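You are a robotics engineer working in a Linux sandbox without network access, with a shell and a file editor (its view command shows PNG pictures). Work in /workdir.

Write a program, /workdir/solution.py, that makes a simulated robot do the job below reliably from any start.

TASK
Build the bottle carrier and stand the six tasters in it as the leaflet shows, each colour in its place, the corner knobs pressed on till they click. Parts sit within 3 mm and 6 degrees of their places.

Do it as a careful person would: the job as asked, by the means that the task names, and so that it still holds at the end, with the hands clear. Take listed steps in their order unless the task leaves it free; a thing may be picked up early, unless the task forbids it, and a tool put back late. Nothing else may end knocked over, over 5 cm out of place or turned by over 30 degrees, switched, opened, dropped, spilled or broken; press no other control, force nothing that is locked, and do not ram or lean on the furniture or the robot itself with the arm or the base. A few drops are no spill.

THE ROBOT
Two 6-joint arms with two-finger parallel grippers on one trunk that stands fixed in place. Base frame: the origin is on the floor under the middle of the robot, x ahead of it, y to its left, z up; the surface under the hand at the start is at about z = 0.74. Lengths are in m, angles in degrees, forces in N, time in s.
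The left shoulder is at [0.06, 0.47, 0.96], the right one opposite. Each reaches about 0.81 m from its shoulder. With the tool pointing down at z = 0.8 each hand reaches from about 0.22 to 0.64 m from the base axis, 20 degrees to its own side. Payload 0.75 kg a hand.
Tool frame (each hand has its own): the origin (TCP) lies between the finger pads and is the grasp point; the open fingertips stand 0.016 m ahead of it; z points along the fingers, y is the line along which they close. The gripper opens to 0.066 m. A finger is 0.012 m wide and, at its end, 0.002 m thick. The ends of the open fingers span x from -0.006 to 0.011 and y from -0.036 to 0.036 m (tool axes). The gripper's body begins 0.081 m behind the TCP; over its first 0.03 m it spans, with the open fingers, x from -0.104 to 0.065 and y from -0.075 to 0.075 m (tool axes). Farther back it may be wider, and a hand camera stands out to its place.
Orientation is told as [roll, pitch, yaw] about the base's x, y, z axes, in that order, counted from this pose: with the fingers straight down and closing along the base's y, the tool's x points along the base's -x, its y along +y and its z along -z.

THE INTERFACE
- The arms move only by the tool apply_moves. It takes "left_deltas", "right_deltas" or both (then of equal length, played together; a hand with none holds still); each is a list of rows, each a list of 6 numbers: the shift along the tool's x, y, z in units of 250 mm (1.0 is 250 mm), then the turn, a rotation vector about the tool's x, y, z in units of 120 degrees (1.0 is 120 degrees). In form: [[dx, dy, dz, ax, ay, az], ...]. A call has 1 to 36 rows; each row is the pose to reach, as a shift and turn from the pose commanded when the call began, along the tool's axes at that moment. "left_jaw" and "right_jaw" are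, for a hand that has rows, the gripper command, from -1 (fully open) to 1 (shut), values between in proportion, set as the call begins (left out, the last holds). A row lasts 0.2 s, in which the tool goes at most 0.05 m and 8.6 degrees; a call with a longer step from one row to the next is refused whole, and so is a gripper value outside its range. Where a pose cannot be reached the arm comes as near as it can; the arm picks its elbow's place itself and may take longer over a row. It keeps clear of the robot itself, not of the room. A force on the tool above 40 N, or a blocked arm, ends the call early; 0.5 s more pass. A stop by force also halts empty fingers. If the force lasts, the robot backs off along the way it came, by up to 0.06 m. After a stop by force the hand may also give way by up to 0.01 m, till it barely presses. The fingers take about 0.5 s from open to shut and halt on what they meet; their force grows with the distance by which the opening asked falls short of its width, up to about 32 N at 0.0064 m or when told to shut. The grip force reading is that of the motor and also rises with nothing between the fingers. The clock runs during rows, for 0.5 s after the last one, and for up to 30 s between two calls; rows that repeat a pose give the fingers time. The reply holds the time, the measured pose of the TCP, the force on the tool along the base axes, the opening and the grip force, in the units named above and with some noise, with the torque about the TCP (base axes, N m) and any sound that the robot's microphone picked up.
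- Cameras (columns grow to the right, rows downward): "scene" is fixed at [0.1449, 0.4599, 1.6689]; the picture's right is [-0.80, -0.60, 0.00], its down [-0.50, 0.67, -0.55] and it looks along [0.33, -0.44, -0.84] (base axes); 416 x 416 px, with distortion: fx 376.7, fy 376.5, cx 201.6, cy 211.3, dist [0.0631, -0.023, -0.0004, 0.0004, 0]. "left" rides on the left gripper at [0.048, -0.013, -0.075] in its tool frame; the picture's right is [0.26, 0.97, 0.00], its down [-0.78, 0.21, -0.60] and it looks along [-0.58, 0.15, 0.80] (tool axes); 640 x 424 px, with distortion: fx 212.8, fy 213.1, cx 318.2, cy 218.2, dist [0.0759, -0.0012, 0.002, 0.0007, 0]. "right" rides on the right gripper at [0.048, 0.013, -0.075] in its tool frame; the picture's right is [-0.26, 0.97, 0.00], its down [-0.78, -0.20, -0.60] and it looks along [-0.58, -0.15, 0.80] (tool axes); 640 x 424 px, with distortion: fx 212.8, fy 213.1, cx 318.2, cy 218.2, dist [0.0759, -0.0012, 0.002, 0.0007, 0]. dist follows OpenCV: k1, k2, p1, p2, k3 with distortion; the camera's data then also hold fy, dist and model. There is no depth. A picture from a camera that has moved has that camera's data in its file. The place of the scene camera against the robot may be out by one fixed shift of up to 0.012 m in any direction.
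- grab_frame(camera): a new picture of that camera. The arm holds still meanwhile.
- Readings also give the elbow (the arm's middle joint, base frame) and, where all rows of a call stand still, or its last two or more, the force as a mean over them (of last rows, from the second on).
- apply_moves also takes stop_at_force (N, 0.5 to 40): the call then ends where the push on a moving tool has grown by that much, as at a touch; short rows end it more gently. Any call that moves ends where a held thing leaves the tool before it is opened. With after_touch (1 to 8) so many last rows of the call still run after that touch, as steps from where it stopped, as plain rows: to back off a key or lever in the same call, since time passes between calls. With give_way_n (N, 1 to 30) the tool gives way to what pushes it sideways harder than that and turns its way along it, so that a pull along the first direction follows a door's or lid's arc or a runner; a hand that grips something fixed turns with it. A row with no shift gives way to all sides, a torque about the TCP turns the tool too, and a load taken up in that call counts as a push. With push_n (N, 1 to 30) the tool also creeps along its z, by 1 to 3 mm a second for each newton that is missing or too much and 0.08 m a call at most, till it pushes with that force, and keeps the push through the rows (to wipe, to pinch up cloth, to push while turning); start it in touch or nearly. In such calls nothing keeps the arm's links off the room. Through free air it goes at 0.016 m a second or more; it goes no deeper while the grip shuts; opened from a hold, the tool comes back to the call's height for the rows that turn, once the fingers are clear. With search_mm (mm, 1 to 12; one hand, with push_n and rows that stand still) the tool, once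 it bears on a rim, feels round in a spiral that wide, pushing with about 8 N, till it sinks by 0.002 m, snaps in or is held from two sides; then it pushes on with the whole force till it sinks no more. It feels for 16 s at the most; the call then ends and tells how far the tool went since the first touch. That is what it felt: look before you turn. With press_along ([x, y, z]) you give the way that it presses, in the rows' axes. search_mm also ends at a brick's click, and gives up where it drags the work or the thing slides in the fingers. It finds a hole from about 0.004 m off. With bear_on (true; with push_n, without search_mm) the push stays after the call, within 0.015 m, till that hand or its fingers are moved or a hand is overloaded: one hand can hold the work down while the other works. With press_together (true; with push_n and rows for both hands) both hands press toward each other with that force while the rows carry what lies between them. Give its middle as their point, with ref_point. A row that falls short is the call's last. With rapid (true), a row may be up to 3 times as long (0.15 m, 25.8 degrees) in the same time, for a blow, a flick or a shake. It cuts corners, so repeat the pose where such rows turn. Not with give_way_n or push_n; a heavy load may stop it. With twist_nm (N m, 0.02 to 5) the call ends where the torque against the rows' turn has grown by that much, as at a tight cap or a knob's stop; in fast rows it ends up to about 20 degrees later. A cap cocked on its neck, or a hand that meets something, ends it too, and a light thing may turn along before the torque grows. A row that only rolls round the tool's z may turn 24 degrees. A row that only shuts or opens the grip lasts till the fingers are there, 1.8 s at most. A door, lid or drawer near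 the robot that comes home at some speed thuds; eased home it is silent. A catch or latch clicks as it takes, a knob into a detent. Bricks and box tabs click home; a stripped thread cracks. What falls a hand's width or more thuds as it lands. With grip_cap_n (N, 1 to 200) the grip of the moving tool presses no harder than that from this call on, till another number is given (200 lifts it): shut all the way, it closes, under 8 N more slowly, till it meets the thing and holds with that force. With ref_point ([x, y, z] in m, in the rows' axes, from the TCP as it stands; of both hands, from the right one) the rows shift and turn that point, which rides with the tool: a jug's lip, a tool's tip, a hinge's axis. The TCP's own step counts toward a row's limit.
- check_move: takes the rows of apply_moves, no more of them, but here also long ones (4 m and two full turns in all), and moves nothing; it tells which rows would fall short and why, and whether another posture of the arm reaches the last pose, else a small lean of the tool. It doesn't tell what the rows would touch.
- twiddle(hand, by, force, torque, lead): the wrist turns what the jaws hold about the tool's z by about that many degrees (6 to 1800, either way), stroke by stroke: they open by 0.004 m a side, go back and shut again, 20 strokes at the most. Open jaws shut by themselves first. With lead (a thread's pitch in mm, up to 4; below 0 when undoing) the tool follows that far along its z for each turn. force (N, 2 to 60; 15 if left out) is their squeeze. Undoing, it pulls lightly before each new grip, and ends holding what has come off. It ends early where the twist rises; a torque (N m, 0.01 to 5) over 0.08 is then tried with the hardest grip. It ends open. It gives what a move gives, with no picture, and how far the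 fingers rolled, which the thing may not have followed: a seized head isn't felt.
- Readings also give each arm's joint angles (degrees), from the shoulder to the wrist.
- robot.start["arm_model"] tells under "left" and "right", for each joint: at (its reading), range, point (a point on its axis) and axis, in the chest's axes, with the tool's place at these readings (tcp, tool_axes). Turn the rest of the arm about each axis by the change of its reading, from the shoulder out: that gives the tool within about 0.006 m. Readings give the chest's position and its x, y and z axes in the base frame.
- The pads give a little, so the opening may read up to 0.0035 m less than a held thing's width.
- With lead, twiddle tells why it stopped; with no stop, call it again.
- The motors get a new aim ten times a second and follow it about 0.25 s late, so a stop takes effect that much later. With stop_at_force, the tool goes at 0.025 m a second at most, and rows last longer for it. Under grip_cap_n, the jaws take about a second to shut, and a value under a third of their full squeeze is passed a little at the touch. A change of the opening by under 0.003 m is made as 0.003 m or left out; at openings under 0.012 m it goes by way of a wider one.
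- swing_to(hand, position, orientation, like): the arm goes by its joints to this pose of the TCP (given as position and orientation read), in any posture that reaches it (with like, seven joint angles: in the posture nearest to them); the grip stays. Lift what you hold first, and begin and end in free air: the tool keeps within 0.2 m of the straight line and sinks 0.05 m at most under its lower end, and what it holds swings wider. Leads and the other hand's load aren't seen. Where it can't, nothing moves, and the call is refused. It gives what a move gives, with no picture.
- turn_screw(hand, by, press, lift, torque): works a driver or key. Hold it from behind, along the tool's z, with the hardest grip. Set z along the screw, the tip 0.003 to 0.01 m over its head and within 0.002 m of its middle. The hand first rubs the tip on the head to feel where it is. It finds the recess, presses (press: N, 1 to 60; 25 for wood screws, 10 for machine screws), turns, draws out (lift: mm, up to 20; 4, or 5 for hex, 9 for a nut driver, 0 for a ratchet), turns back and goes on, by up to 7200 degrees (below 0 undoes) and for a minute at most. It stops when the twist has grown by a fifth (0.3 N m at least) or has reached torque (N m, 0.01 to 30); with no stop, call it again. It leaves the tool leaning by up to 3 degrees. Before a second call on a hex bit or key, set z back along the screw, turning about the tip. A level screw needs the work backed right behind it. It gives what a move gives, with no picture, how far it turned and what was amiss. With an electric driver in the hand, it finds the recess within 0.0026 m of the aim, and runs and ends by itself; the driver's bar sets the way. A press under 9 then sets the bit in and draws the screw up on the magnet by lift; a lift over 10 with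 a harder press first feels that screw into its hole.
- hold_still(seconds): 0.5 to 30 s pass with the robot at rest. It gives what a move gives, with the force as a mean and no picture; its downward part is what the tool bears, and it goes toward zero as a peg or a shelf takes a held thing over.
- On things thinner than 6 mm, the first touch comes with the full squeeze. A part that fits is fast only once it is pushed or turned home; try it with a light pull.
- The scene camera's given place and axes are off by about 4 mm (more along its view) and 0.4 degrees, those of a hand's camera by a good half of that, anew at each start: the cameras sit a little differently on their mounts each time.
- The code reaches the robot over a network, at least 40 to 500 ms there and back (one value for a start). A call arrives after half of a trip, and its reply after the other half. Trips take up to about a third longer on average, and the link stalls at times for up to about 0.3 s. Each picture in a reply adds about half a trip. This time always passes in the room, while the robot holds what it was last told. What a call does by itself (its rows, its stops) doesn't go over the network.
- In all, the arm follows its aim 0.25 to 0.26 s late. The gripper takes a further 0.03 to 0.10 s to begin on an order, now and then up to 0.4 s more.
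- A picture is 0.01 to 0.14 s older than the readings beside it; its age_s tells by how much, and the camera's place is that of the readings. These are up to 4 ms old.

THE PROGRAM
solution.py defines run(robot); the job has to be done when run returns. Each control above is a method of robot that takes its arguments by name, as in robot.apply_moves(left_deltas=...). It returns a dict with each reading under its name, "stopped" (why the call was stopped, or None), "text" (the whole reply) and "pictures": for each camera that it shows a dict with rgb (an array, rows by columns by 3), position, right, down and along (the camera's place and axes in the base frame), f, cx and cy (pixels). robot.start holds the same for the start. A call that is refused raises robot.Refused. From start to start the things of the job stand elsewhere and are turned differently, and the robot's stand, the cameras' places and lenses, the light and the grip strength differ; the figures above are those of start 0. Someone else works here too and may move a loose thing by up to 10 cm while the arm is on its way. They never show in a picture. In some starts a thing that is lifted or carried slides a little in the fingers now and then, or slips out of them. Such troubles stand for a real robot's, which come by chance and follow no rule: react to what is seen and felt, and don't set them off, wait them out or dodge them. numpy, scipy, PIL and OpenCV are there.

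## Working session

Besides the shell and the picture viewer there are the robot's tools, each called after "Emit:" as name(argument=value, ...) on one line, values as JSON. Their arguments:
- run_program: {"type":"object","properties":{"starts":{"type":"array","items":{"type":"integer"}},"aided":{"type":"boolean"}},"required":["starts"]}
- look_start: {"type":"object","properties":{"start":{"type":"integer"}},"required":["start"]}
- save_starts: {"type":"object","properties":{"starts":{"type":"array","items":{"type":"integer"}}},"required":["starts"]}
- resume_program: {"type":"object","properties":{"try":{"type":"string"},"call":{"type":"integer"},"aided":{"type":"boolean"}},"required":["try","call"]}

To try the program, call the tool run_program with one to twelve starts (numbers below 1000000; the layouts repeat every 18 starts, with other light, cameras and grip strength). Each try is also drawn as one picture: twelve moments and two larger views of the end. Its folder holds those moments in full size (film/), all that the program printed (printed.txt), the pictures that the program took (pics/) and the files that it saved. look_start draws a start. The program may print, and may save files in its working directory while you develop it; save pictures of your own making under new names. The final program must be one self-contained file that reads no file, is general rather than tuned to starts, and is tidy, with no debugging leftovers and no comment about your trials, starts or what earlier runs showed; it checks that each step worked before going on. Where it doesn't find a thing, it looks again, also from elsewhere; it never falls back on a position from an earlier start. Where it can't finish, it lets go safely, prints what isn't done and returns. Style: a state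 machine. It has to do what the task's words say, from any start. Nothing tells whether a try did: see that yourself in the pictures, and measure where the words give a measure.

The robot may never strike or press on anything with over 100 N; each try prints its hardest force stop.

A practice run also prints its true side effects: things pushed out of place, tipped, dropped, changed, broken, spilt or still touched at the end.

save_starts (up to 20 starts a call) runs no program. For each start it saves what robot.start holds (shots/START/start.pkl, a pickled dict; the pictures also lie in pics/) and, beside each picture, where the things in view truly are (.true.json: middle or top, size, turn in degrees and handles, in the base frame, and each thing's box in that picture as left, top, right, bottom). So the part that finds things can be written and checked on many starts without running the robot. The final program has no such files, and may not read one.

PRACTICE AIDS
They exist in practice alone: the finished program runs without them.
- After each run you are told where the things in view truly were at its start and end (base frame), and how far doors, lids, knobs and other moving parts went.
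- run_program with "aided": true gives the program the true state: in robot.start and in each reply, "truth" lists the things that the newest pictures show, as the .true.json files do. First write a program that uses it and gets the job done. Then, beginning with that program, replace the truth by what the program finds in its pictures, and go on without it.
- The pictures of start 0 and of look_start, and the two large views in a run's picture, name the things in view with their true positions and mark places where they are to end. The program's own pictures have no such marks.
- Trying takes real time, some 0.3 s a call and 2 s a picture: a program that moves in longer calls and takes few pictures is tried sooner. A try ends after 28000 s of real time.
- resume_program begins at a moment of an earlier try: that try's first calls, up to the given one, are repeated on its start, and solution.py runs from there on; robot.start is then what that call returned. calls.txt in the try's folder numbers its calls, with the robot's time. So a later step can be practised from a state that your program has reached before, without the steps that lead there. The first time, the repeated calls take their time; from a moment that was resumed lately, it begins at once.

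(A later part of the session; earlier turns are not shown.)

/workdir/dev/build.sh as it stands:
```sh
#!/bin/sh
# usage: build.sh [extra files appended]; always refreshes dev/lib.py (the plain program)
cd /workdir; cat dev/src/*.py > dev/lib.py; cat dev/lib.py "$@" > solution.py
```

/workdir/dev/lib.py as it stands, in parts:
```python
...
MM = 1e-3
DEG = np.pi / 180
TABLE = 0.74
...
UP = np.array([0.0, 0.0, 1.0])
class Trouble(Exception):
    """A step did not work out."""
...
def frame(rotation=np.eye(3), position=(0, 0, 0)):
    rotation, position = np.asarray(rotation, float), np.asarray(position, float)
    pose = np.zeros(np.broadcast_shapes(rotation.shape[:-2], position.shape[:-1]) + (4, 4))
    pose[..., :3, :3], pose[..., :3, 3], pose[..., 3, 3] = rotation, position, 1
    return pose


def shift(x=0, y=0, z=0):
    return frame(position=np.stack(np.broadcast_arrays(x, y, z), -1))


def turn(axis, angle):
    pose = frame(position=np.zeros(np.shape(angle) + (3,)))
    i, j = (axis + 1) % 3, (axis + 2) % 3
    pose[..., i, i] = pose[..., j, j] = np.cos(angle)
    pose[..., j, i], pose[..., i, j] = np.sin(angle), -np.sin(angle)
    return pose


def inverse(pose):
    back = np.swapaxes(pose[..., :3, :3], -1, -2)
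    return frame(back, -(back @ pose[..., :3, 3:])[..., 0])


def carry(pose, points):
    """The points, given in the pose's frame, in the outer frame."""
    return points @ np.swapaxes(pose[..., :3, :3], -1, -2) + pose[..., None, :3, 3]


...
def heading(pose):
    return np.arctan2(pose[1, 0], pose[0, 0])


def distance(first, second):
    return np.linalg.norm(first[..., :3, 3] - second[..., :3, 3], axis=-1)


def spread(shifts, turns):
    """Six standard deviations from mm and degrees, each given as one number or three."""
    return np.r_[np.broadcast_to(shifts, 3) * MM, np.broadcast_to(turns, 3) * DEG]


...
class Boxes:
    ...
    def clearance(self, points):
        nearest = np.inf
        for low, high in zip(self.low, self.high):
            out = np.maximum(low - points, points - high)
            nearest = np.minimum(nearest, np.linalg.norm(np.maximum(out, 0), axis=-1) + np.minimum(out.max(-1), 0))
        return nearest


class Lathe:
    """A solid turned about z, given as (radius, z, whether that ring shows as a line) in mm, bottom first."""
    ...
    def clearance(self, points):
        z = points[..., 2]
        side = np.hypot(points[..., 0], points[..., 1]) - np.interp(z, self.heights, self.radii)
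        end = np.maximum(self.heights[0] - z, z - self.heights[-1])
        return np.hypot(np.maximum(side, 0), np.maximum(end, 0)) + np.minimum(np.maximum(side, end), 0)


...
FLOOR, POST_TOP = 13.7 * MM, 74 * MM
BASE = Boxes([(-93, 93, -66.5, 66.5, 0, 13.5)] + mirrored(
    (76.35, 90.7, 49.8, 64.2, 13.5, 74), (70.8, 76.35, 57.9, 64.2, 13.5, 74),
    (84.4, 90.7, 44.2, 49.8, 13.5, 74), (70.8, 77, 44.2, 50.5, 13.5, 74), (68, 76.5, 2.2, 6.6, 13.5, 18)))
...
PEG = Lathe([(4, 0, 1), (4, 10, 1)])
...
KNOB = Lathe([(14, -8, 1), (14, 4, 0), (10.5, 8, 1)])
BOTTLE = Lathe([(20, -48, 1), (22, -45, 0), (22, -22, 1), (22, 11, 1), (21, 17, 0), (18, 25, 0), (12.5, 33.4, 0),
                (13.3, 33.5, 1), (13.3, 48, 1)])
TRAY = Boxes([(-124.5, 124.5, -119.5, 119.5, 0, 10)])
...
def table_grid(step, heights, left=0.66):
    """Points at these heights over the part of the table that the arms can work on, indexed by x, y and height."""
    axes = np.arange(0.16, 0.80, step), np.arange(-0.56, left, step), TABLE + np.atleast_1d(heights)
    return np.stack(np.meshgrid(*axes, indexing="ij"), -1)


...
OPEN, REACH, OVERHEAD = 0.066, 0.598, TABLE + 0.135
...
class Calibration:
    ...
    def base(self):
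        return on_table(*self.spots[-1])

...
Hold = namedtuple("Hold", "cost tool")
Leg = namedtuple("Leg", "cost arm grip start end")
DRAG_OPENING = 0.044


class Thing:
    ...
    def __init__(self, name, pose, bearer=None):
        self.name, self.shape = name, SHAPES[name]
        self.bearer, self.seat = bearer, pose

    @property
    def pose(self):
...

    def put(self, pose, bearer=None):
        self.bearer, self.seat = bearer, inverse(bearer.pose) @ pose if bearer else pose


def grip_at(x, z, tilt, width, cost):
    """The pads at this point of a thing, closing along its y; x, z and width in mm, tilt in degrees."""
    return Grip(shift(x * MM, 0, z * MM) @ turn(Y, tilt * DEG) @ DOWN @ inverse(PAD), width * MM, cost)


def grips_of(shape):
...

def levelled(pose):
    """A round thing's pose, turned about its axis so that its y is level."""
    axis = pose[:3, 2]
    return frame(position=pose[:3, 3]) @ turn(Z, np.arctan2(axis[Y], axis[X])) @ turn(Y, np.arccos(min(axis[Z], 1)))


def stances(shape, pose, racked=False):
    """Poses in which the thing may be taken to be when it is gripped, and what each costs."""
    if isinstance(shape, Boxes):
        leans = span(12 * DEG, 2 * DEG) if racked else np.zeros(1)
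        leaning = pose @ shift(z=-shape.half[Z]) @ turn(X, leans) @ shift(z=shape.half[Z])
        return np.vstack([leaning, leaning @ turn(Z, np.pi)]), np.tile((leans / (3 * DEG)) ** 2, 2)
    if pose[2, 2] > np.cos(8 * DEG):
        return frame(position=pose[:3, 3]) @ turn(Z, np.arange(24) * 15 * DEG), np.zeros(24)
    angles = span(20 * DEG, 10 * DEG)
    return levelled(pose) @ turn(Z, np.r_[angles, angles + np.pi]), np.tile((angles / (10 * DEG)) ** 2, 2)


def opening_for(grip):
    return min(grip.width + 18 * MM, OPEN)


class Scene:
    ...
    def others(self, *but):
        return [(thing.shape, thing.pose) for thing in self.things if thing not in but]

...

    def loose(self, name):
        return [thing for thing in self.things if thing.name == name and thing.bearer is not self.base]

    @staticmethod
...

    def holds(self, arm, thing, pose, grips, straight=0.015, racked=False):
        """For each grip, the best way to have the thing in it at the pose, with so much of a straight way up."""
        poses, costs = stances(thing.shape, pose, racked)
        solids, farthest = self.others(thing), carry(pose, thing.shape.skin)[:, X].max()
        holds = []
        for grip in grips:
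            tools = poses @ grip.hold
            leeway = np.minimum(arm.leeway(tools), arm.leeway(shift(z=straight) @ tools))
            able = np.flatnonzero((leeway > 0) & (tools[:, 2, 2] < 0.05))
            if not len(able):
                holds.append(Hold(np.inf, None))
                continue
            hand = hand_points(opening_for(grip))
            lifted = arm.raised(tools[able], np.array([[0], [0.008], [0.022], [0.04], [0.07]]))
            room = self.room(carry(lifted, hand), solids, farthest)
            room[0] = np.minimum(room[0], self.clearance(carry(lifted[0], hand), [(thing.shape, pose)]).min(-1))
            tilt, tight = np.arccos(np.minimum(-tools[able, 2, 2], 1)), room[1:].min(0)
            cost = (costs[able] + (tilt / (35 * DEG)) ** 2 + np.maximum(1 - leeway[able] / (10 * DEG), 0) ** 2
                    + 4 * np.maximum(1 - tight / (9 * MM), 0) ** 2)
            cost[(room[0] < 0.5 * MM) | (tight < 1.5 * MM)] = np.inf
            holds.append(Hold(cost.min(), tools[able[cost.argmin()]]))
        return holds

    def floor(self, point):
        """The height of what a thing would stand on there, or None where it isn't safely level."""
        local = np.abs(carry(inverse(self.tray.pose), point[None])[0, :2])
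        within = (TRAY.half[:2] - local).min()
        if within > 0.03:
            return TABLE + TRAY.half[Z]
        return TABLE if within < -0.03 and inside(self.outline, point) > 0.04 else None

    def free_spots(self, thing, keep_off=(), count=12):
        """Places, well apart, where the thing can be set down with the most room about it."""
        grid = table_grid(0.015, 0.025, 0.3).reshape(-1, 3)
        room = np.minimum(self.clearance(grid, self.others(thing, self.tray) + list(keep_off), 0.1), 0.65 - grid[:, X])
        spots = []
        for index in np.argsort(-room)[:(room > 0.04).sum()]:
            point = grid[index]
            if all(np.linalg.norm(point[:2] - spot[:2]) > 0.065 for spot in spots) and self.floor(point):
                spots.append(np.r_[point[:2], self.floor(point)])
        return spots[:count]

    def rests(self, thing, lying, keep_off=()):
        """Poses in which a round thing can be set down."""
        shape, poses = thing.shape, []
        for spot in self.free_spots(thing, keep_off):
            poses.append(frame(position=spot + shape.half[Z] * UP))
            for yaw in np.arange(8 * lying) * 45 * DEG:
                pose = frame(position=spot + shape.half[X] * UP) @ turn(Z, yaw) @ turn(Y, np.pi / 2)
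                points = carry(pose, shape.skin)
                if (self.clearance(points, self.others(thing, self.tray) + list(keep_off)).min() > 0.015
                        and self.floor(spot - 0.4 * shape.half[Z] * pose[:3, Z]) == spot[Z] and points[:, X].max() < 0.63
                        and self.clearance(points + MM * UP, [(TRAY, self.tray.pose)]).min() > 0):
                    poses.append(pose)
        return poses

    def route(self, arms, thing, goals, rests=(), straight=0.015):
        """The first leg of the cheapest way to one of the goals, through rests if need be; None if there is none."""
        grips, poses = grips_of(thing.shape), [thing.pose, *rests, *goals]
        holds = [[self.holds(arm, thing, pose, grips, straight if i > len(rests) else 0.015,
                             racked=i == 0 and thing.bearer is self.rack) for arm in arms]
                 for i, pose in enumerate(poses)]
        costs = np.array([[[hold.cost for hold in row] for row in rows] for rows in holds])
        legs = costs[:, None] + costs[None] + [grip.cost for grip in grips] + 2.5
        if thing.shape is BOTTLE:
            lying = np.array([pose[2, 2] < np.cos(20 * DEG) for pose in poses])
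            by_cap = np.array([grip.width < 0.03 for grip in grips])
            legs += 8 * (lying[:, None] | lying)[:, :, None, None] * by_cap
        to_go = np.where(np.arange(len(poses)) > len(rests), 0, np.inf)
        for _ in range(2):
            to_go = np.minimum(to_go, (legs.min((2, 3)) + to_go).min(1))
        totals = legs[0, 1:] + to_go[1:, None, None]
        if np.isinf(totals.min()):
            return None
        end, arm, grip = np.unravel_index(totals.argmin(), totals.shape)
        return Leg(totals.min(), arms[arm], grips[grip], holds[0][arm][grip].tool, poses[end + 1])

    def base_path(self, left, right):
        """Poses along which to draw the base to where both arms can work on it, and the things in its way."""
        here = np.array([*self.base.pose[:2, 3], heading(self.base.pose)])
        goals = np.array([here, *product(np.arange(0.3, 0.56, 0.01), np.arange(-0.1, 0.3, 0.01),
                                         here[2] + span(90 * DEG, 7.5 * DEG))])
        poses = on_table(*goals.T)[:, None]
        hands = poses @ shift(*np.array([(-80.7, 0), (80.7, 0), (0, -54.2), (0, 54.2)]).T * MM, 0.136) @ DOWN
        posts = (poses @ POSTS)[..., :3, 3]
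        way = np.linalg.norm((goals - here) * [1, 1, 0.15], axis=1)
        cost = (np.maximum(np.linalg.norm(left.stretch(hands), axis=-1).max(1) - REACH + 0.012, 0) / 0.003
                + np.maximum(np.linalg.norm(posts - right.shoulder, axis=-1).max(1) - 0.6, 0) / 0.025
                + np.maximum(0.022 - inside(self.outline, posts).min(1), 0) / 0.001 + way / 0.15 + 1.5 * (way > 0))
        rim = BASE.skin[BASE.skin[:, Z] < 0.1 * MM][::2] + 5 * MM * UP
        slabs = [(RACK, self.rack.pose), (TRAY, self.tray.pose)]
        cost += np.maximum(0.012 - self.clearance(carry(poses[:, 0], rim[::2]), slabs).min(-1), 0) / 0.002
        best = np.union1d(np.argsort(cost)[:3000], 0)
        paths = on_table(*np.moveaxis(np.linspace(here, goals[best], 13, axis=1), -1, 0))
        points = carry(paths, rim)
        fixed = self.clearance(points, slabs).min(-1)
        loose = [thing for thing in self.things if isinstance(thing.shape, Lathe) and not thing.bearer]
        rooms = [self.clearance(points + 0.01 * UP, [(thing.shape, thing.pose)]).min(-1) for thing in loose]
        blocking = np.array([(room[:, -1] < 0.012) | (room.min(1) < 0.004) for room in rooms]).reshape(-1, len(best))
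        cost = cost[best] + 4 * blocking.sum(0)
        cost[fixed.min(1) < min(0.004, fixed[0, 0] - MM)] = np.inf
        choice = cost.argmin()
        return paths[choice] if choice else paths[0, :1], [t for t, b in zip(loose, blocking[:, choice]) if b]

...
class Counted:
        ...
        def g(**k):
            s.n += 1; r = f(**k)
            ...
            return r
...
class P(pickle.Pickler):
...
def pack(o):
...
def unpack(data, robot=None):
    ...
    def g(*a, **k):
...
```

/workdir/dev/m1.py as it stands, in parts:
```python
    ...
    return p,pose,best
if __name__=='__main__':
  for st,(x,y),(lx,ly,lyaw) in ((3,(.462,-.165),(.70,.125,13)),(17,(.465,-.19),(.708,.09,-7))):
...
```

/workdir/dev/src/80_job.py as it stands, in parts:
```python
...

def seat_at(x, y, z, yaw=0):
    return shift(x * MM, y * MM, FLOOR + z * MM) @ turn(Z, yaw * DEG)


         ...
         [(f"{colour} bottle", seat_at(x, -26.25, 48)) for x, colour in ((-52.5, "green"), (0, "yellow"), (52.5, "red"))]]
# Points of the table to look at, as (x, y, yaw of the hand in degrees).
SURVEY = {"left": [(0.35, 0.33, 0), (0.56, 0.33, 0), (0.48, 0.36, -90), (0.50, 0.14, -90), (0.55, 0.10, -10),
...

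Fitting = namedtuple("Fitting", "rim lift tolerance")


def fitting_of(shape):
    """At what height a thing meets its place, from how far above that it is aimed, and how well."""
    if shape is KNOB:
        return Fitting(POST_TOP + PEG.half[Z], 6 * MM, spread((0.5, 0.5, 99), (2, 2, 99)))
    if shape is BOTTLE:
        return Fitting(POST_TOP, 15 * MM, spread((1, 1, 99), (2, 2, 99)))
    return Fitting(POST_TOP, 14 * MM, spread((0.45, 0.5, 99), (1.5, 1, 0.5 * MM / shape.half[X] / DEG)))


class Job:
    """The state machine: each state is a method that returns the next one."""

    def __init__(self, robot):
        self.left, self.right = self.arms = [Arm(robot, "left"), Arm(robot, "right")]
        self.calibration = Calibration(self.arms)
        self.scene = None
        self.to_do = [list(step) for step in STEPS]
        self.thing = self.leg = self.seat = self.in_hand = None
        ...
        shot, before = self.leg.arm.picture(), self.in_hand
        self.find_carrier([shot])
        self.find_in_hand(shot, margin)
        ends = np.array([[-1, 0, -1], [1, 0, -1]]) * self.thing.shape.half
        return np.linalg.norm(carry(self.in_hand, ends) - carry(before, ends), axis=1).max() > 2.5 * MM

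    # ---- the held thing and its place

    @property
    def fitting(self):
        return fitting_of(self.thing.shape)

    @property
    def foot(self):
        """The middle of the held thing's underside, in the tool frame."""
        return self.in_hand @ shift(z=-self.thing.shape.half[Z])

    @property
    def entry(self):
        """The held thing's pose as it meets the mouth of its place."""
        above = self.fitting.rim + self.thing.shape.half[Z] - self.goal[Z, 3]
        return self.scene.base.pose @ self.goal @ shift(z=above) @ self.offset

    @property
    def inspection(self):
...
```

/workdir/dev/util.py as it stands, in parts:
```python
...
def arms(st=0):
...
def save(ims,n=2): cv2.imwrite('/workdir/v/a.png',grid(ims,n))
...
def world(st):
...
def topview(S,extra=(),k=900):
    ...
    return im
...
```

```bash
cd /workdir
python - <<'E'
p='dev/src/70_planning.py'; s=open(p).read()
s=s.replace('''Leg = namedtuple("Leg", "cost arm grip start end")
DRAG_OPENING = 0.044
''','''Leg = namedtuple("Leg", "cost thing arm grip start end place")
Place = namedtuple("Place", "step name x y z yaw")
DRAG_OPENING = 0.044
# What goes where on the base's floor (mm and degrees), by the steps of the leaflet.
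PLACES = ([Place(2, "end board", x, 0, 30, 90) for x in (-80.7, 80.7)]
          + [Place(step, "slat", 0, y, z, 0) for step, z in ((3, 15), (4, 45)) for y in (54.2, -54.2)]
          + [Place(5, "long divider", 0, 0, 22, 0)]
          + [Place(6, "short divider", x, 0, 22, 90) for x in (-26.25, 26.25)]
          + [Place(7, "knob", x, y, 68.5, 0) for x in (-83.5, 83.5) for y in (57, -57)]
          + [Place(step, f"{colour} bottle", side * x, side * 26.25, 48, 0) for step, side in ((8, 1), (9, -1))
             for x, colour in ((-52.5, "red"), (0, "yellow"), (52.5, "green"))])


def seat_of(place):
    return shift(place.x * MM, place.y * MM, FLOOR + place.z * MM) @ turn(Z, place.yaw * DEG)
''')
s=s.replace('''        self.bearer, self.seat = bearer, pose

''','''        self.bearer, self.seat, self.place = bearer, pose, None

''')
s=s.replace('''    def put(self, pose, bearer=None):
        self.bearer, self.seat = bearer, inverse(bearer.pose) @ pose if bearer else pose
''','''    def put(self, pose, bearer=None, place=None):
        self.bearer, self.seat, self.place = bearer, inverse(bearer.pose) @ pose if bearer else pose, place
''')
s=s.replace('''    def loose(self, name):
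        return [thing for thing in self.things if thing.name == name and thing.bearer is not self.base]
''','''    @property
    def loose(self):
        """The parts that are not in their places."""
        return [thing for thing in self.things[3:] if not thing.place]

    @property
    def vacant(self):
        return [place for place in PLACES if all(thing.place != place for thing in self.things)]
''')
a=s.index("    def route(self"); b=s.index("    def base_path")
s=s[:a]+'''    def route(self, arms, thing, goals, rests=()):
        """The first leg of the cheapest way to one of the goals, through rests if need be; None if there is none.

        Each goal is a pose with the place that it fills, if any.
        """
        grips, stops = grips_of(thing.shape), [(pose, None) for pose in (thing.pose, *rests)] + goals
        holds = [[self.holds(arm, thing, pose, grips, place, i == 0 and thing.bearer is self.rack) for arm in arms]
                 for i, (pose, place) in enumerate(stops)]
        costs = np.array([[[hold.cost for hold in row] for row in rows] for rows in holds])
        legs = costs[:, None] + costs[None] + [grip.cost for grip in grips] + 2.5
        if thing.shape is BOTTLE:
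            lying = np.array([pose[2, 2] < np.cos(20 * DEG) for pose, _ in stops])
            by_cap = np.array([grip.width < 0.03 for grip in grips])
            legs += 8 * (lying[:, None] | lying)[:, :, None, None] * by_cap
        to_go = np.where(np.arange(len(stops)) > len(rests), 0, np.inf)
        for _ in range(2):
            to_go = np.minimum(to_go, (legs.min((2, 3)) + to_go).min(1))
        totals = legs[0, 1:] + to_go[1:, None, None]
        if np.isinf(totals.min(initial=np.inf)):
            return None
        end, arm, grip = np.unravel_index(totals.argmin(), totals.shape)
        return Leg(totals.min(), thing, arms[arm], grips[grip], holds[0][arm][grip].tool, *stops[end + 1])

    def way_aside(self, arms, things, keep_off):
        """A leg that takes the first of the things that can be moved away from the given solids."""
        for thing in things:
            leg = self.route(arms, thing, [(pose, None) for pose in self.rests(thing, False, keep_off)])
            if leg:
                return leg
        return None

    def next_leg(self, arms):
        """The easiest move toward a place of the leaflet's present step, or one that makes room for such a move."""
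        places = [place for place in self.vacant if place.step == self.vacant[0].step]
        wanted = {thing: [(self.base.pose @ seat_of(place), place) for place in places if place.name == thing.name]
                  for thing in self.loose if any(place.name == thing.name for place in places)}
        for staged, most in ((False, 6), (True, np.inf)):
            legs = [self.route(arms, thing, goals, self.rests(thing, False) if staged else ())
                    for thing, goals in wanted.items()]
            legs = [leg for leg in legs if leg and leg.cost < most]
            if legs:
                return min(legs, key=lambda leg: leg.cost)
        for thing in wanted:
            near = [other for other in self.loose if other is not thing and distance(other.pose, thing.pose) < 0.15]
            leg = self.way_aside(arms, sorted(near, key=lambda other: distance(other.pose, thing.pose)),
                                 [(ELBOW_ROOM, frame(position=thing.pose[:3, 3]))])
            if leg:
                return leg
        raise Trouble(f"there is no way to bring a {places[0].name} to its place")

'''+s[b:]
s=s.replace('''    def holds(self, arm, thing, pose, grips, straight=0.015, racked=False):
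        """For each grip, the best way to have the thing in it at the pose, with so much of a straight way up."""
''','''    def holds(self, arm, thing, pose, grips, place=None, racked=False):
        """For each grip, the best way to have the thing in it at the pose, with a straight way up out of its place."""
        fitting = fitting_of(thing.shape)
        straight = fitting.rim + fitting.lift + thing.shape.half[Z] + TABLE - pose[Z, 3] if place else 0.015
''')
s=s.replace('''        shape, poses = thing.shape, []
        for spot in self.free_spots(thing, keep_off):''','''        shape, poses = thing.shape, []
        for spot in self.free_spots(thing, keep_off) if isinstance(shape, Lathe) else ():''')
s=s.replace('''def grip_at(''','''def fitting_of(shape):
    """At what height a thing meets its place, from how far above that it is aimed, and how well."""
    if shape is KNOB:
        return Fitting(POST_TOP + PEG.half[Z], 6 * MM, spread((0.5, 0.5, 99), (2, 2, 99)))
    if shape is BOTTLE:
        return Fitting(POST_TOP, 15 * MM, spread((1, 1, 99), (2, 2, 99)))
    return Fitting(POST_TOP, 14 * MM, spread((0.45, 0.5, 99), (1.5, 1, 0.5 * MM / shape.half[X] / DEG)))


def grip_at(''',1)
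s=s.replace('''Place = namedtuple(''','''Fitting = namedtuple("Fitting", "rim lift tolerance")
Place = namedtuple(''')
s=s.replace('''DRAG_OPENING = 0.044
''','''DRAG_OPENING = 0.044
ELBOW_ROOM = Lathe([(100, -100, 0), (100, 100, 0)])
''')
open(p,'w').write(s)
p='dev/src/80_job.py'; s=open(p).read()
a=s.index("def seat_at"); b=s.index("# Points of the table to look at")
s=s[:a]+s[b:]
a=s.index('Fitting = namedtuple'); b=s.index("class Job")
s=s[:a]+s[b:]
open(p,'w').write(s)
E
dev/build.sh
cat > dev/t_plan.py <<'E'
from util import *
def sim(st):
    S,L,Rr=world(st); A=[L,Rr]; out=[]; t0=time.time()
    try:
        for k in range(5):
            path,bl=S.base_path(L,Rr)
            if not bl: break
            leg=S.way_aside(A,bl,[(BASE,p) for p in path]); leg.thing.put(leg.end); out.append(f'aside:{leg.thing.name[:3]}{leg.cost:.0f}')
        S.base.put(path[-1]); out.append(str((S.base.pose[:2,3]*1e3).round())+f'{heading(S.base.pose)/DEG:.0f}')
        if (S.base.pose[:3,3]-Rr.shoulder)@S.base.pose[:3,Y]<0: S.base.put(S.base.pose@turn(Z,np.pi))
        for k in range(45):
            if not S.vacant: break
            leg=S.next_leg(A); t=leg.thing
            tilt=np.degrees(np.arccos(-leg.grip.hold[2,2]))
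            out.append(f"{t.name[0]}{leg.arm.side[0].upper()}{leg.cost:.0f}/{tilt:.0f}{'' if leg.place else '~'}")
            t.put(leg.end,S.base if leg.place else None,leg.place)
    except Trouble as e: out.append('TROUBLE '+str(e))
    return f'{st} {time.time()-t0:.0f}s '+' '.join(out)
from multiprocessing import Pool
if __name__=='__main__':
    for r in Pool(2).imap(sim,[int(a) for a in sys.argv[1:]] or [s for s in range(18) if s not in(3,12)]): print(r,flush=True)
E
cd dev; OMP_NUM_THREADS=1 python t_plan.py
```

```text
0 34s [360.  40.]-0 eL3/0 eL3/0 sL3/0 sL3/0 sL3/0 sL3/0 lL3/0 sL4/0 sL4/0 kR3/8 kR3/8 kR3/24 kR6/56 rR3/8 yR3/16 gR3/24 gR2/0 yR2/0 rR3/8
1 44s [360.  40.]4 eL3/0 eL3/0 sL3/0 sL3/0 sL3/0 sL3/0 lL3/0 sL4/0 sL4/0 kR2/0 kR3/8 kR4/40 gR2/0~ kR3/8 rR3/8 yR3/16 gR3/24 gR2/0 rL3/8 TROUBLE there is no way to bring a yellow bottle to its place
2 35s [360.  40.]-178 eL3/0 eL3/0 sL3/0 sL3/0 sL3/0 sL3/0 lL3/0 sL4/0 sL4/0 kR2/0 kR3/8 kR3/24 kR4/32 rR3/8 yR3/16 gR3/24 gR2/0 yR2/0 rR3/8
4 39s [360.  40.]68 eL3/0 eL3/0 sL3/0 sL3/0 sL3/0 sL3/0 lL3/0 sL4/0 sL4/0 kR2/0 kR2/0 kR3/24 kR4/24 gR2/0 yR3/8 rR3/24 yR3/8 gR3/24 TROUBLE there is no way to bring a red bottle to its place
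5 36s [420.  80.]6 eL3/0 eL5/12 sL3/0 sL3/0 sL3/0 sL3/0 lL3/0 sL4/0 sL4/0 kR2/0 kR3/24 kR4/24 kR7/24~ kL3/16 rR3/24 yR4/32 gR6/40 gR3/16 yR3/24 rR4/32
6 39s [360.  50.]62 eL3/0 eL3/0 sL3/0 sL3/0 sL3/0 sL3/0 lL3/0 sL4/0 sL4/0 kR2/0 kR2/0 kR3/32 kR4/32 gR2/0 yR3/8 rR3/24 rR2/0 yR3/8 gL3/16
7 34s [400.  30.]-3 eL3/6 eL7/12 sL3/0 sL3/6 sL3/0 sL3/6 lL3/0 sL4/0 sL4/0 kR2/0 kR3/8 kR3/16 kR5/32 rR3/16 yR3/16 gR4/24 yR3/8 rR3/16 gR3/16
8 48s aside:gre7 [360.  40.]3 eL3/0 eL3/0 sL3/0 sL3/0 sL3/0 sL3/0 lL3/0 sL4/0 sL4/0 kR2/0 kR3/24 kR6/48 kR9/72 gL2/0 rR3/8 yR3/16 gR2/0 rR3/8 TROUBLE there is no way to bring a yellow bottle to its place
9 31s [400.  90.]-1 eL3/0 eL3/0 sL3/0 sL3/0 sL3/0 sL3/0 lL3/0 sL4/0 sL4/0 kR2/0 kL3/16 kR3/24 TROUBLE there is no way to bring a knob to its place
10 54s [370.  50.]-175 eL3/0 eL3/0 sL3/0 sL3/0 sL3/0 sL3/0 lL3/0 sL4/0 sL4/0 kR2/0 kR3/16 kR8/72 rR3/8~ kR8/0~ kR5/32 rR3/8 yR3/16 gR4/24 gR2/0 yR3/8 rR3/16
11 42s [380.  80.]90 eL3/0 eL6/6 sL3/0 sL3/0 sL3/0 sL3/0 lL3/0 sL4/0 sL4/0 kR2/0 kR3/8 kR4/32 gR2/0~ kR7/48 gR3/16 yR3/24 rR5/32 yR3/16 rR3/16 gR4/32
13 41s [360.  50.]-1 eL3/0 eL3/0 sL3/0 sL3/0 sL3/0 sL3/0 lL3/0 sL4/0 sL4/0 kR2/0 kR3/8 kR3/16 kR5/32 rR3/8 yR3/16 gR3/24 gR2/0 TROUBLE there is no way to bring a red bottle to its place
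14 49s [360.  40.]60 eL3/0 eL3/0 sL3/0 sL3/0 sL3/0 sL3/0 lL3/0 sL4/0 sL4/0 kR2/0 kR2/0 kR4/24 kR4/32 gR2/0 yR3/8 rR9/48~ rR3/24 yR3/8 rR11/84~ rR2/0 TROUBLE there is no way to bring a green bottle to its place
15 40s [340.  40.]81 eL3/0 eL3/0 sL3/0 sL3/0 sL3/0 sL3/0 lL3/0 sL4/0 sL4/0 kR2/0 kR2/0 kR3/16 kR7/0~ kR4/32 gR2/0 yR3/8 rR3/24 rR2/0 gR3/16 yR11/84~ yR3/8
16 31s [350.  40.]68 eL3/0 eL3/0 sL3/0 sL3/0 sL3/0 sL3/0 lL3/0 sL4/0 sL4/0 kR2/0 kR2/0 kR4/24 kR5/48 gR2/0 yR3/8 rR3/24 rR2/0 yR3/8 gR3/16
17 50s [360.  50.]69 eL3/0 eL3/0 sL3/0 sL3/0 sL3/0 sL3/0 lL3/0 sL4/0 sL4/0 kR2/0 kR2/0 kR5/48 yR3/8~ rR2/0~ kR4/32 gR2/0 yR3/8 rL3/16 yR3/8 gR3/24 rR8/48~ rR2/0
```

```bash
cd /workdir/dev; cat > t_plan2.py <<'E'
from util import *
ims=[]
for st in (1,4,8,9,13,14):
    S,L,Rr=world(st); A=[L,Rr]
    im=topview(S,k=600); cv2.putText(im,str(st),(10,30),0,1,(0,0,0)); ims.append(im)
    for t in S.loose:
        if t.shape is BOTTLE and t.pose[2,2]<.9 or (st==9 and t.shape is KNOB):
            keep=S.things; S.things=keep[:3]+[t] if t.shape is BOTTLE else keep
            G=grips_of(t.shape); H=S.holds(Rr,t,t.pose,G)
            ok=[(round(np.degrees(np.arctan2(-g.hold[0,2],-g.hold[2,2]))),round(g.width*1e3),round(h.cost,1)) for g,h in zip(G,H) if h.cost<99]
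            print(st,t.name,(t.pose[:3,3]*1e3).round(),t.pose[:3,2].round(2),' '.join(f'{a}{"c" if w<30 else ""}:{c}' for a,w,c in ok))
            S.things=keep
save(ims,2)
E
python t_plan2.py
```

```text
1 yellow bottle [ 661. -129.  761.] [ 1. -0.  0.] -120:5.6 120:5.5 -129:2.8 129:2.7
4 red bottle [ 660. -165.  761.] [ 0.99 -0.14 -0.01] -111:5.1 111:4.9 -120:2.1 120:2.0 -129:1.8 129:1.7
8 green bottle [420. -55. 765.] [0.02 1.   0.08] 66:2.1 -75:0.7 75:0.4 -84:0.0 84:0.0 -93:0.0 93:0.0 -102:0.2 102:0.2 -111:0.5 111:0.5 -120:1.0 120:1.0 -129:1.5 129:1.5
8 yellow bottle [ 691. -331.  759.] [ 1.   -0.08 -0.  ] -111:1.1 111:0.7 -120:0.8 120:0.7 -129:1.2 129:1.3
9 yellow bottle [ 306. -183.  762.] [-1.   -0.05 -0.02] -56c:1.0 -48c:1.5 32c:3.8 40c:2.2 48c:1.5 56c:1.0 -48:1.5 48:1.5 -57:1.0 57:1.0 -66:0.5 66:0.5 -75:0.2 75:0.2 -84:0.0 84:0.0 -93:0.0 93:0.0 -102:0.1 102:0.1 -111:0.3 111:0.3 -120:0.7 120:0.7 -129:1.2 129:1.2
9 knob [ 415. -104.  758.] [0.02 0.06 1.  ] -56c:2.6 -48c:1.9 -40c:1.3 -32c:0.8 -24c:0.5 -16c:0.2 -8c:0.1 0c:0.0 8c:0.1 16c:0.2 24c:0.5 32c:0.8 40c:1.3
9 knob [ 430. -164.  758.] [ 0.04 -0.    1.  ] -56c:2.8 -48c:1.9 -40c:1.3 -32c:0.8 -24c:0.5 -16c:0.2 -8c:0.1 0c:0.0 8c:0.1 16c:0.2 24c:0.5 32c:0.8 40c:1.3
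9 knob [366. -10. 748.] [0.   0.03 1.  ] -56c:2.6 -48c:1.9 -40c:1.3 -32c:0.8 -24c:0.5 -16c:0.2 -8c:0.1 0c:0.0 8c:0.1 16c:0.2 24c:0.5 32c:0.8 40c:1.3
9 knob [352. -68. 748.] [0.   0.03 1.  ] -56c:2.6 -48c:1.9 -40c:1.3 -32c:0.8 -24c:0.5 -16c:0.2 -8c:0.1 0c:0.0 8c:0.1 16c:0.2 24c:0.5 32c:0.8 40c:1.3
13 red bottle [645. -55. 780.] [0.89 0.04 0.46] -102:6.1 102:6.0 -111:3.7 -120:4.4 -129:5.5
13 yellow bottle [ 669. -225.  761.] [ 1.    0.07 -0.02] -111:1.9 111:1.0 -120:0.8 120:0.7 -129:1.2 129:1.2
14 red bottle [ 276. -207.  761.] [-1.   -0.04 -0.02] -56c:1.0 -48c:1.5 32c:3.9 40c:2.7 48c:1.5 56c:1.0 -48:1.5 48:1.5 -57:1.0 57:1.0 -66:0.5 66:0.5 -75:0.2 75:0.2 -84:0.0 84:0.0 -93:0.0 93:0.0 -102:0.1 102:0.1 -111:0.3 111:0.3 -120:0.7 120:0.7 -129:1.2 129:1.2
14 red bottle [ 289. -112.  761.] [-0.8   0.6  -0.01] -56c:1.0 -48c:1.5 32c:2.8 40c:2.1 48c:1.5 56c:1.0 -48:1.5 48:1.5 -57:0.9 57:0.9 -66:0.5 66:0.5 -75:0.2 75:0.2 -84:0.0 84:0.0 -93:0.0 93:0.0 -102:0.1 102:0.1 -111:0.3 111:0.3 -120:0.7 120:0.7 -129:1.2 129:1.2
14 green bottle [ 696. -279.  766.] [0.99 0.02 0.16] -111:1.1 111:0.9 -120:1.3 120:1.2 -129:2.2
```

View /workdir/v/a.png

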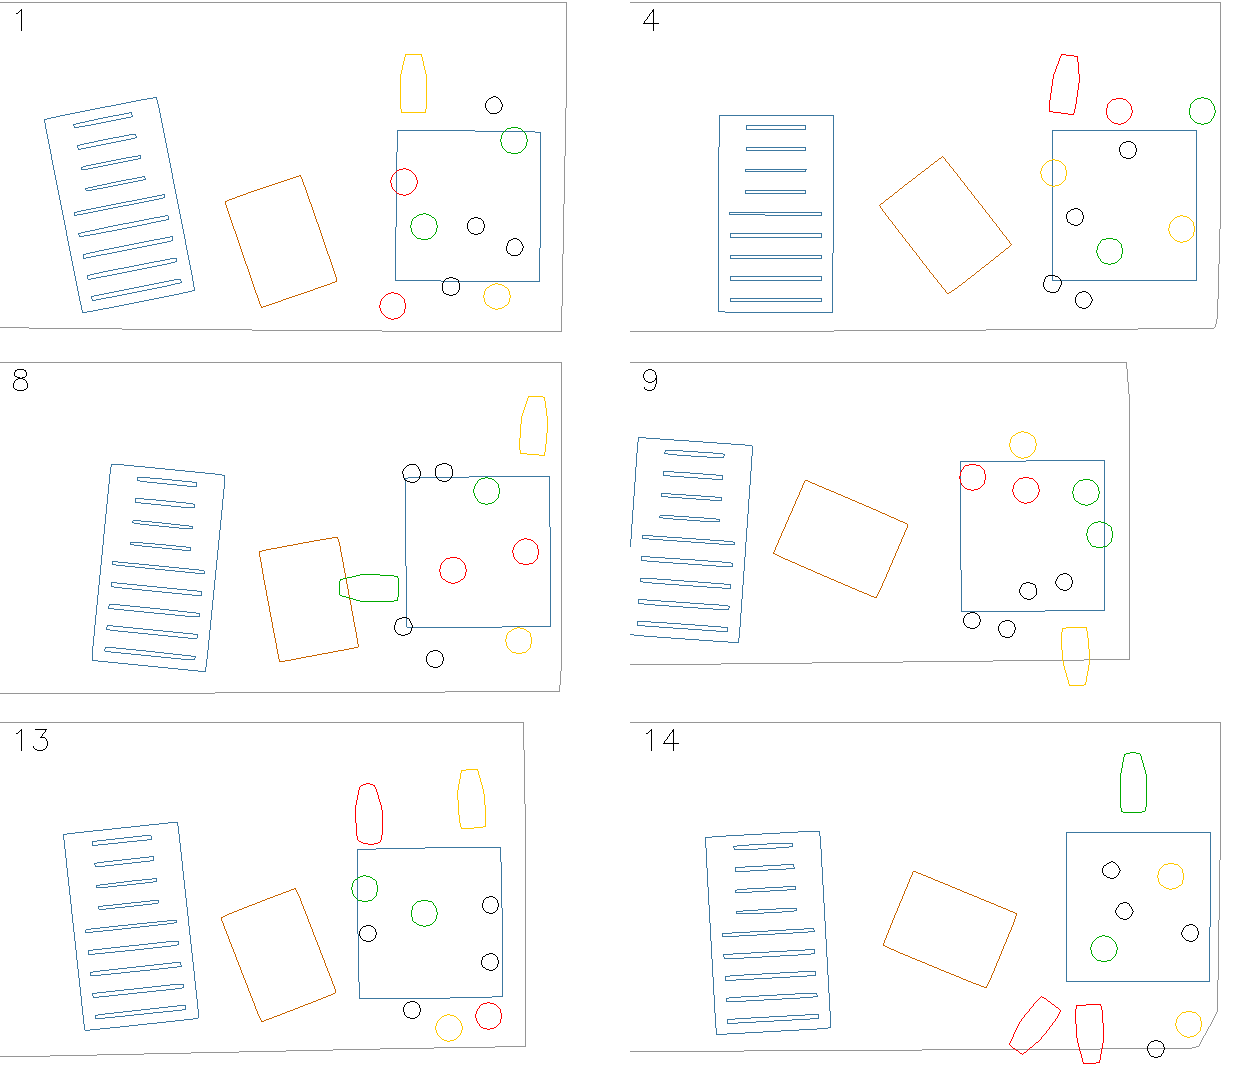

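```bash
cd /workdir; python - <<'E'
p='dev/src/70_planning.py'; s=open(p).read()
a=s.index("    def free_spots"); b=s.index("    def route(self")
s=s[:a]+'''    def rests(self, thing, keep_off=()):
        """Poses, well apart, in which a round thing can be set down with room about it and near both arms."""
        shape, solids = thing.shape, self.others(thing, self.tray) + list(keep_off)
        grid = table_grid(0.015, 0.025, 0.3).reshape(-1, 3)
        room = np.minimum(self.clearance(grid, solids, 0.08), 0.65 - grid[:, X])
        merit = np.where(room > 0.035, room - 0.15 * np.linalg.norm(grid[:, :2] - (0.35, -0.05), axis=1), -np.inf)
        spots = []
        for point in grid[np.argsort(-merit)[:np.isfinite(merit).sum() * isinstance(shape, Lathe)]]:
            if all(np.linalg.norm(point[:2] - spot[:2]) > 0.05 for spot in spots) and self.floor(point):
                spots.append(np.r_[point[:2], self.floor(point)])
        poses = [frame(position=spot + shape.half[Z] * UP) for spot in spots[:16]]
        if shape is BOTTLE and not upright(thing.pose):
            for spot, yaw in product(spots[:5], np.arange(8) * 45 * DEG):
                pose = frame(position=spot + shape.half[X] * UP) @ turn(Z, yaw) @ turn(Y, np.pi / 2)
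                points = carry(pose, shape.skin)
                if (self.clearance(points, solids).min() > 0.015 and points[:, X].max() < 0.63
                        and self.floor(spot - 0.02 * pose[:3, Z]) == spot[Z]
                        and self.clearance(points + MM * UP, [(TRAY, self.tray.pose)]).min() > 0):
                    poses.append(pose)
        return poses

'''+s[b:]
s=s.replace("self.rests(thing, False, keep_off)","self.rests(thing, keep_off)").replace("self.rests(thing, False)","self.rests(thing)")
s=s.replace("np.array([pose[2, 2] < np.cos(20 * DEG) for pose, _ in stops])","np.array([not upright(pose) for pose, _ in stops])")
s=s.replace("    if pose[2, 2] > np.cos(8 * DEG):\n","    if upright(pose):\n")
s=s.replace('''def levelled(pose)''','''def upright(pose):
    return pose[Z, Z] > np.cos(8 * DEG)


def levelled(pose)''')
s=s.replace("(tilt / (35 * DEG)) ** 2 + np.maximum(1 - leeway","(tilt / ((22 if place else 35) * DEG)) ** 2\n                    + np.maximum(1 - leeway")
s=s.replace(" / (10 * DEG), 0) ** 2\n                    + 4 * np"," / (10 * DEG), 0) ** 2\n                    + 4 * np")
open(p,'w').write(s)
E
dev/build.sh; cd dev; OMP_NUM_THREADS=1 python t_plan.py | sed 's/eL3\/0 eL3\/0 sL3\/0 sL3\/0 sL3\/0 sL3\/0 lL3\/0 sL4\/0 sL4\/0/B/'
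```

```text
0 38s [360.  40.]-0 B kR3/0 kR3/8 kR4/24 kR9/48 rR3/8 yR3/16 gR4/24 gR2/0 yR2/0 rR3/8
1 59s [360.  40.]4 B kR2/0 kR3/8 kR4/8 gR2/0~ kR6/32 rR3/8 yR3/16 gR4/24 gR2/0 rL3/8 yR15/129~ yR8/48~ yR3/0
2 36s [360.  40.]-178 B kR2/0 kR3/8 kR3/8 kR6/32 rR3/8 yR3/16 gR4/24 gR2/0 yR2/0 rR3/8
4 52s [360.  40.]68 B kR2/0 kR2/0 kR4/24 kR5/24 gR2/0 yR3/8 rR4/24 yR3/8 gR4/24 rR14/120~ rR8/48~ rR2/0
5 46s [420.  80.]6 eL3/0 eL5/12 sL3/0 sL3/0 sL3/0 sL3/0 lL3/0 sL4/0 sL4/0 kR2/0 kR4/24 kR5/24 kR7/24~ kL4/16 rR4/24 yR5/32 gR5/0~ gL3/8 gR4/16 yR4/24 rR5/32
6 38s [360.  50.]62 B kR2/0 kR2/0 kR5/32 kR5/32 gR2/0 yR3/8 rR4/24 rR2/0 yR3/8 gL3/16
7 38s [400.  30.]-3 eL3/6 eL7/12 sL3/0 sL3/6 sL3/0 sL3/6 lL3/0 sL4/0 sL4/0 kR2/0 kR3/8 kR3/16 kR6/32 rR3/8 yR3/16 gR4/24 yR3/8 rR3/16 gR3/16
8 110s aside:gre3 [360.  40.]3 B kR2/0 kR4/24 kR8/48~ kR3/8 kR18/64 rR3/8 yR3/16 gR4/24 rR3/8 gR11/75~ gR2/0 yR12/111~ yR8/48~ yR3/0
9 32s [400.  90.]-1 B kR2/0 kL3/8 kR4/24 TROUBLE there is no way to bring a knob to its place
10 67s [370.  50.]-175 B kR2/0 kR3/16 kR14/72 rR3/8~ kR8/0~ kL5/24 rR3/8 yR3/16 gR4/24 gR2/0 yR3/8 rR3/16
11 56s [380.  80.]90 eL3/0 eL6/6 sL3/0 sL3/0 sL3/0 sL3/0 lL3/0 sL4/0 sL4/0 kR2/0 kR3/8 kR6/32 gR2/0~ kR10/48 gR3/8 yR4/24 rR6/0~ rL3/16 yR3/16 rR3/16 gR5/32
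13 94s [360.  50.]-1 B kR2/0 kR3/8 kR3/8 kR6/32 rR3/8 yR3/16 gR4/24 gR2/0 yR12/111~ yR9/48~ yR3/8 rR15/111~ rR9/48~ rL3/8
14 100s [360.  40.]60 B kR2/0 kR2/0 kR5/24 kR5/32 gR2/0 yR3/8 rR9/48~ rL3/16 yR3/8 rR11/84~ rR2/0 gR13/111~ gR9/48~ gL3/16
15 60s [340.  40.]81 B kR2/0 kR2/0 kR4/16 kR8/0~ kR5/24 gR2/0 yR3/8 rR4/24 rR2/0 gR3/16 yR11/84~ yR3/0
16 44s [350.  40.]68 B kR2/0 kR2/0 kR4/24 kR6/24 gR2/0 yR3/8 rR4/24 rR2/0 yR3/8 gR4/16
17 77s [360.  50.]69 B kR2/0 kR2/0 kR7/48 yR3/8~ rR2/0~ kR5/32 gR2/0 yR3/8 rL3/16 yR3/8 gR4/24 rR8/48~ rR2/0
```

```bash
cd /workdir; python - <<'E'
p='dev/src/70_planning.py'; s=open(p).read()
s=s.replace("(tools[:, 2, 2] < 0.05))","(tools[:, Z, Z] < -np.cos((42 if place else 93) * DEG)))")
open(p,'w').write(s)
p='dev/t_plan.py'; s=open(p).read()
s=s.replace("except Trouble as e: out.append('TROUBLE '+str(e))","""except Trouble as e:
        out.append('TROUBLE '+str(e)); open(f'/workdir/dev/stuck{st}.pkl','wb').write(pack((S,None)))""")
open(p,'w').write(s)
E
dev/build.sh; cat dev/hook.py >> dev/lib.py; cd dev; OMP_NUM_THREADS=1 python t_plan.py 0 8 9 10 11 17 | sed 's/eL3\/0 eL3\/0 sL3\/0 sL3\/0 sL3\/0 sL3\/0 lL3\/0 sL4\/0 sL4\/0/B/'
cat > t_stuck.py <<'E'
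from util import *
ims=[]
for st in map(int,sys.argv[1:]):
    _,L,Rr=world(st); S=unpack(open(f'stuck{st}.pkl','rb').read())[0]
    P=S.vacant[0]
    for t in S.loose:
        if t.name!=P.name: continue
        G=grips_of(t.shape); f=lambda H:' '.join(f'{np.degrees(np.arctan2(-g.hold[0,2],-g.hold[2,2])):.0f}:{h.cost:.1f}' for g,h in zip(G,H) if h.cost<99)
        print(st,t.name,(t.pose[:3,3]*1e3).round(),t.pose[:3,2].round(2))
        for a in (L,Rr): print(a.side,'pick',f(S.holds(a,t,t.pose,G)),'| place',f(S.holds(a,t,S.base.pose@seat_of(P),G,P)))
        ims.append(topview(S,[(t.shape,p) for p in S.rests(t)],k=600))
save(ims,2)
E
python t_stuck.py 9
```

```text
0 29s [360.  40.]-0 B kR3/0 kR3/8 kR4/24 kR9/48~ kL3/8 rR3/8 yR3/16 gR4/24 gR2/0 yR2/0 rR3/8
8 98s aside:gre3 [360.  40.]3 B kR2/0 kR4/24 kR8/48~ kR3/8 gR2/0~ kR11/48~ kR6/32 rR3/8 gL3/16 yR3/16 rR3/8 gR11/75~ gR2/0 yR12/111~ yR8/48~ yR3/0
9 27s [400.  90.]-1 B kR2/0 kL3/8 kR4/24 TROUBLE there is no way to bring a knob to its place
10 316s [370.  50.]-175 B kR2/0 kR3/16 gR2/0~ rR3/8~ kR6/0~ kR3/8 rR2/0~ rR2/0~ rR2/0~ rR2/0~ rR2/0~ rR2/0~ rR2/0~ rR2/0~ rR2/0~ rR2/0~ rR2/0~ rR2/0~ rR2/0~ rR2/0~ rR2/0~ rR2/0~ rR2/0~ rR2/0~ rR2/0~ rR2/0~ rR2/0~ rR2/0~ rR2/0~ rR2/0~ rR2/0~ rR2/0~ rR2/0~ rR2/0~ rR2/0~ rR2/0~
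11 42s [380.  80.]90 eL3/0 eL6/6 sL3/0 sL3/0 sL3/0 sL3/0 lL3/0 sL4/0 sL4/0 kR2/0 kR3/8 kR6/32 gR2/0~ kR15/48~ kL8/40 gR3/8 yR4/24 rR6/0~ rL3/16 yR3/16 rR3/16 gR5/32
17 61s [360.  50.]69 B kR2/0 kR2/0 kR8/40 yR3/8~ rR2/0~ kR5/24 gR2/0 yR3/8 rL3/16 yR3/8 gR4/24 rR8/48~ rR2/0
9 knob [366. -10. 748.] [0.   0.03 1.  ]
left pick  | place -40:3.3 -32:2.1 -24:1.2 -16:0.5 -8:0.1 -0:0.0 8:0.1 16:0.5 24:1.2 32:2.1 40:3.3
right pick  | place 
```

View /workdir/v/a.png

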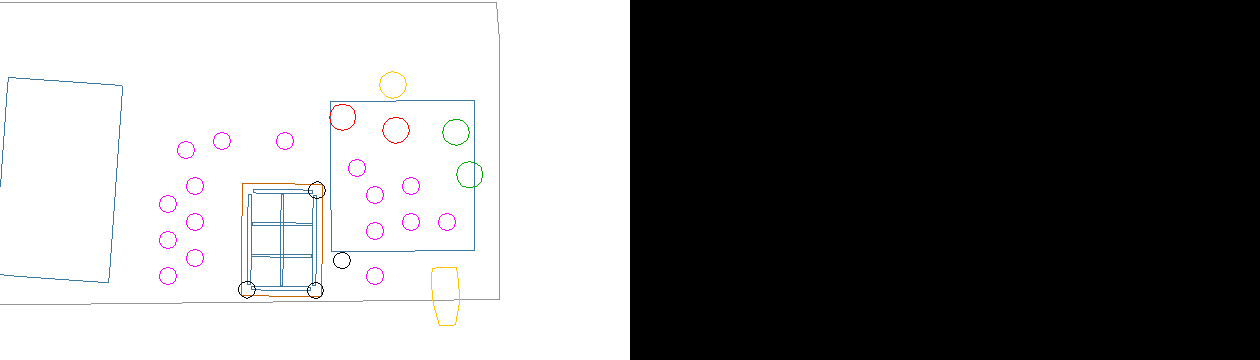

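```bash
cd /workdir; python - <<'E'
p='dev/src/70_planning.py'; s=open(p).read()
s=s.replace("return min(grip.width + 18 * MM, OPEN)","return grip.width + 13 * MM")
s=s.replace("(room[:, -1] < 0.012) | (room.min(1) < 0.004)","(room[:, -1] < 0.028) | (room.min(1) < 0.004)")
s=s.replace("distance(other.pose, thing.pose) < 0.15]","distance(other.pose, thing.pose) < 0.135]")
open(p,'w').write(s)
E
dev/build.sh; cat dev/hook.py >> dev/lib.py; cd dev; OMP_NUM_THREADS=1 python t_plan.py 9 10 | sed 's/eL3\/0 eL3\/0 sL3\/0 sL3\/0 sL3\/0 sL3\/0 lL3\/0 sL4\/0 sL4\/0/B/'; python t_stuck.py 10
```

```text
9 73s [400. 100.]-1 B kR2/0 kL3/8 kL4/0 kR4/24 rR5/24 gR5/0~ gL3/8 yR6/32 gR3/16 rR7/40 yR9/48~ yL3/8
10 69s [370.  50.]-175 B kR2/0 kR3/16 gR2/0~ rR3/8~ kR6/0~ kR3/8 rR2/0~ TROUBLE there is no way to bring a knob to its place
10 knob [ 503. -148.  752.] [-0.04  1.    0.04]
left pick  | place -40:3.3 -32:2.1 -24:1.2 -16:0.5 -8:0.1 -0:0.0 8:0.1 16:0.5 24:1.2 32:2.1 40:3.3
right pick -120:0.9 -112:0.5 -104:0.2 -96:0.1 -88:0.0 -80:0.1 64:1.9 72:0.6 80:0.1 88:0.0 96:0.1 104:1.4 | place -40:3.3 -32:2.9 32:2.5 40:3.3
```

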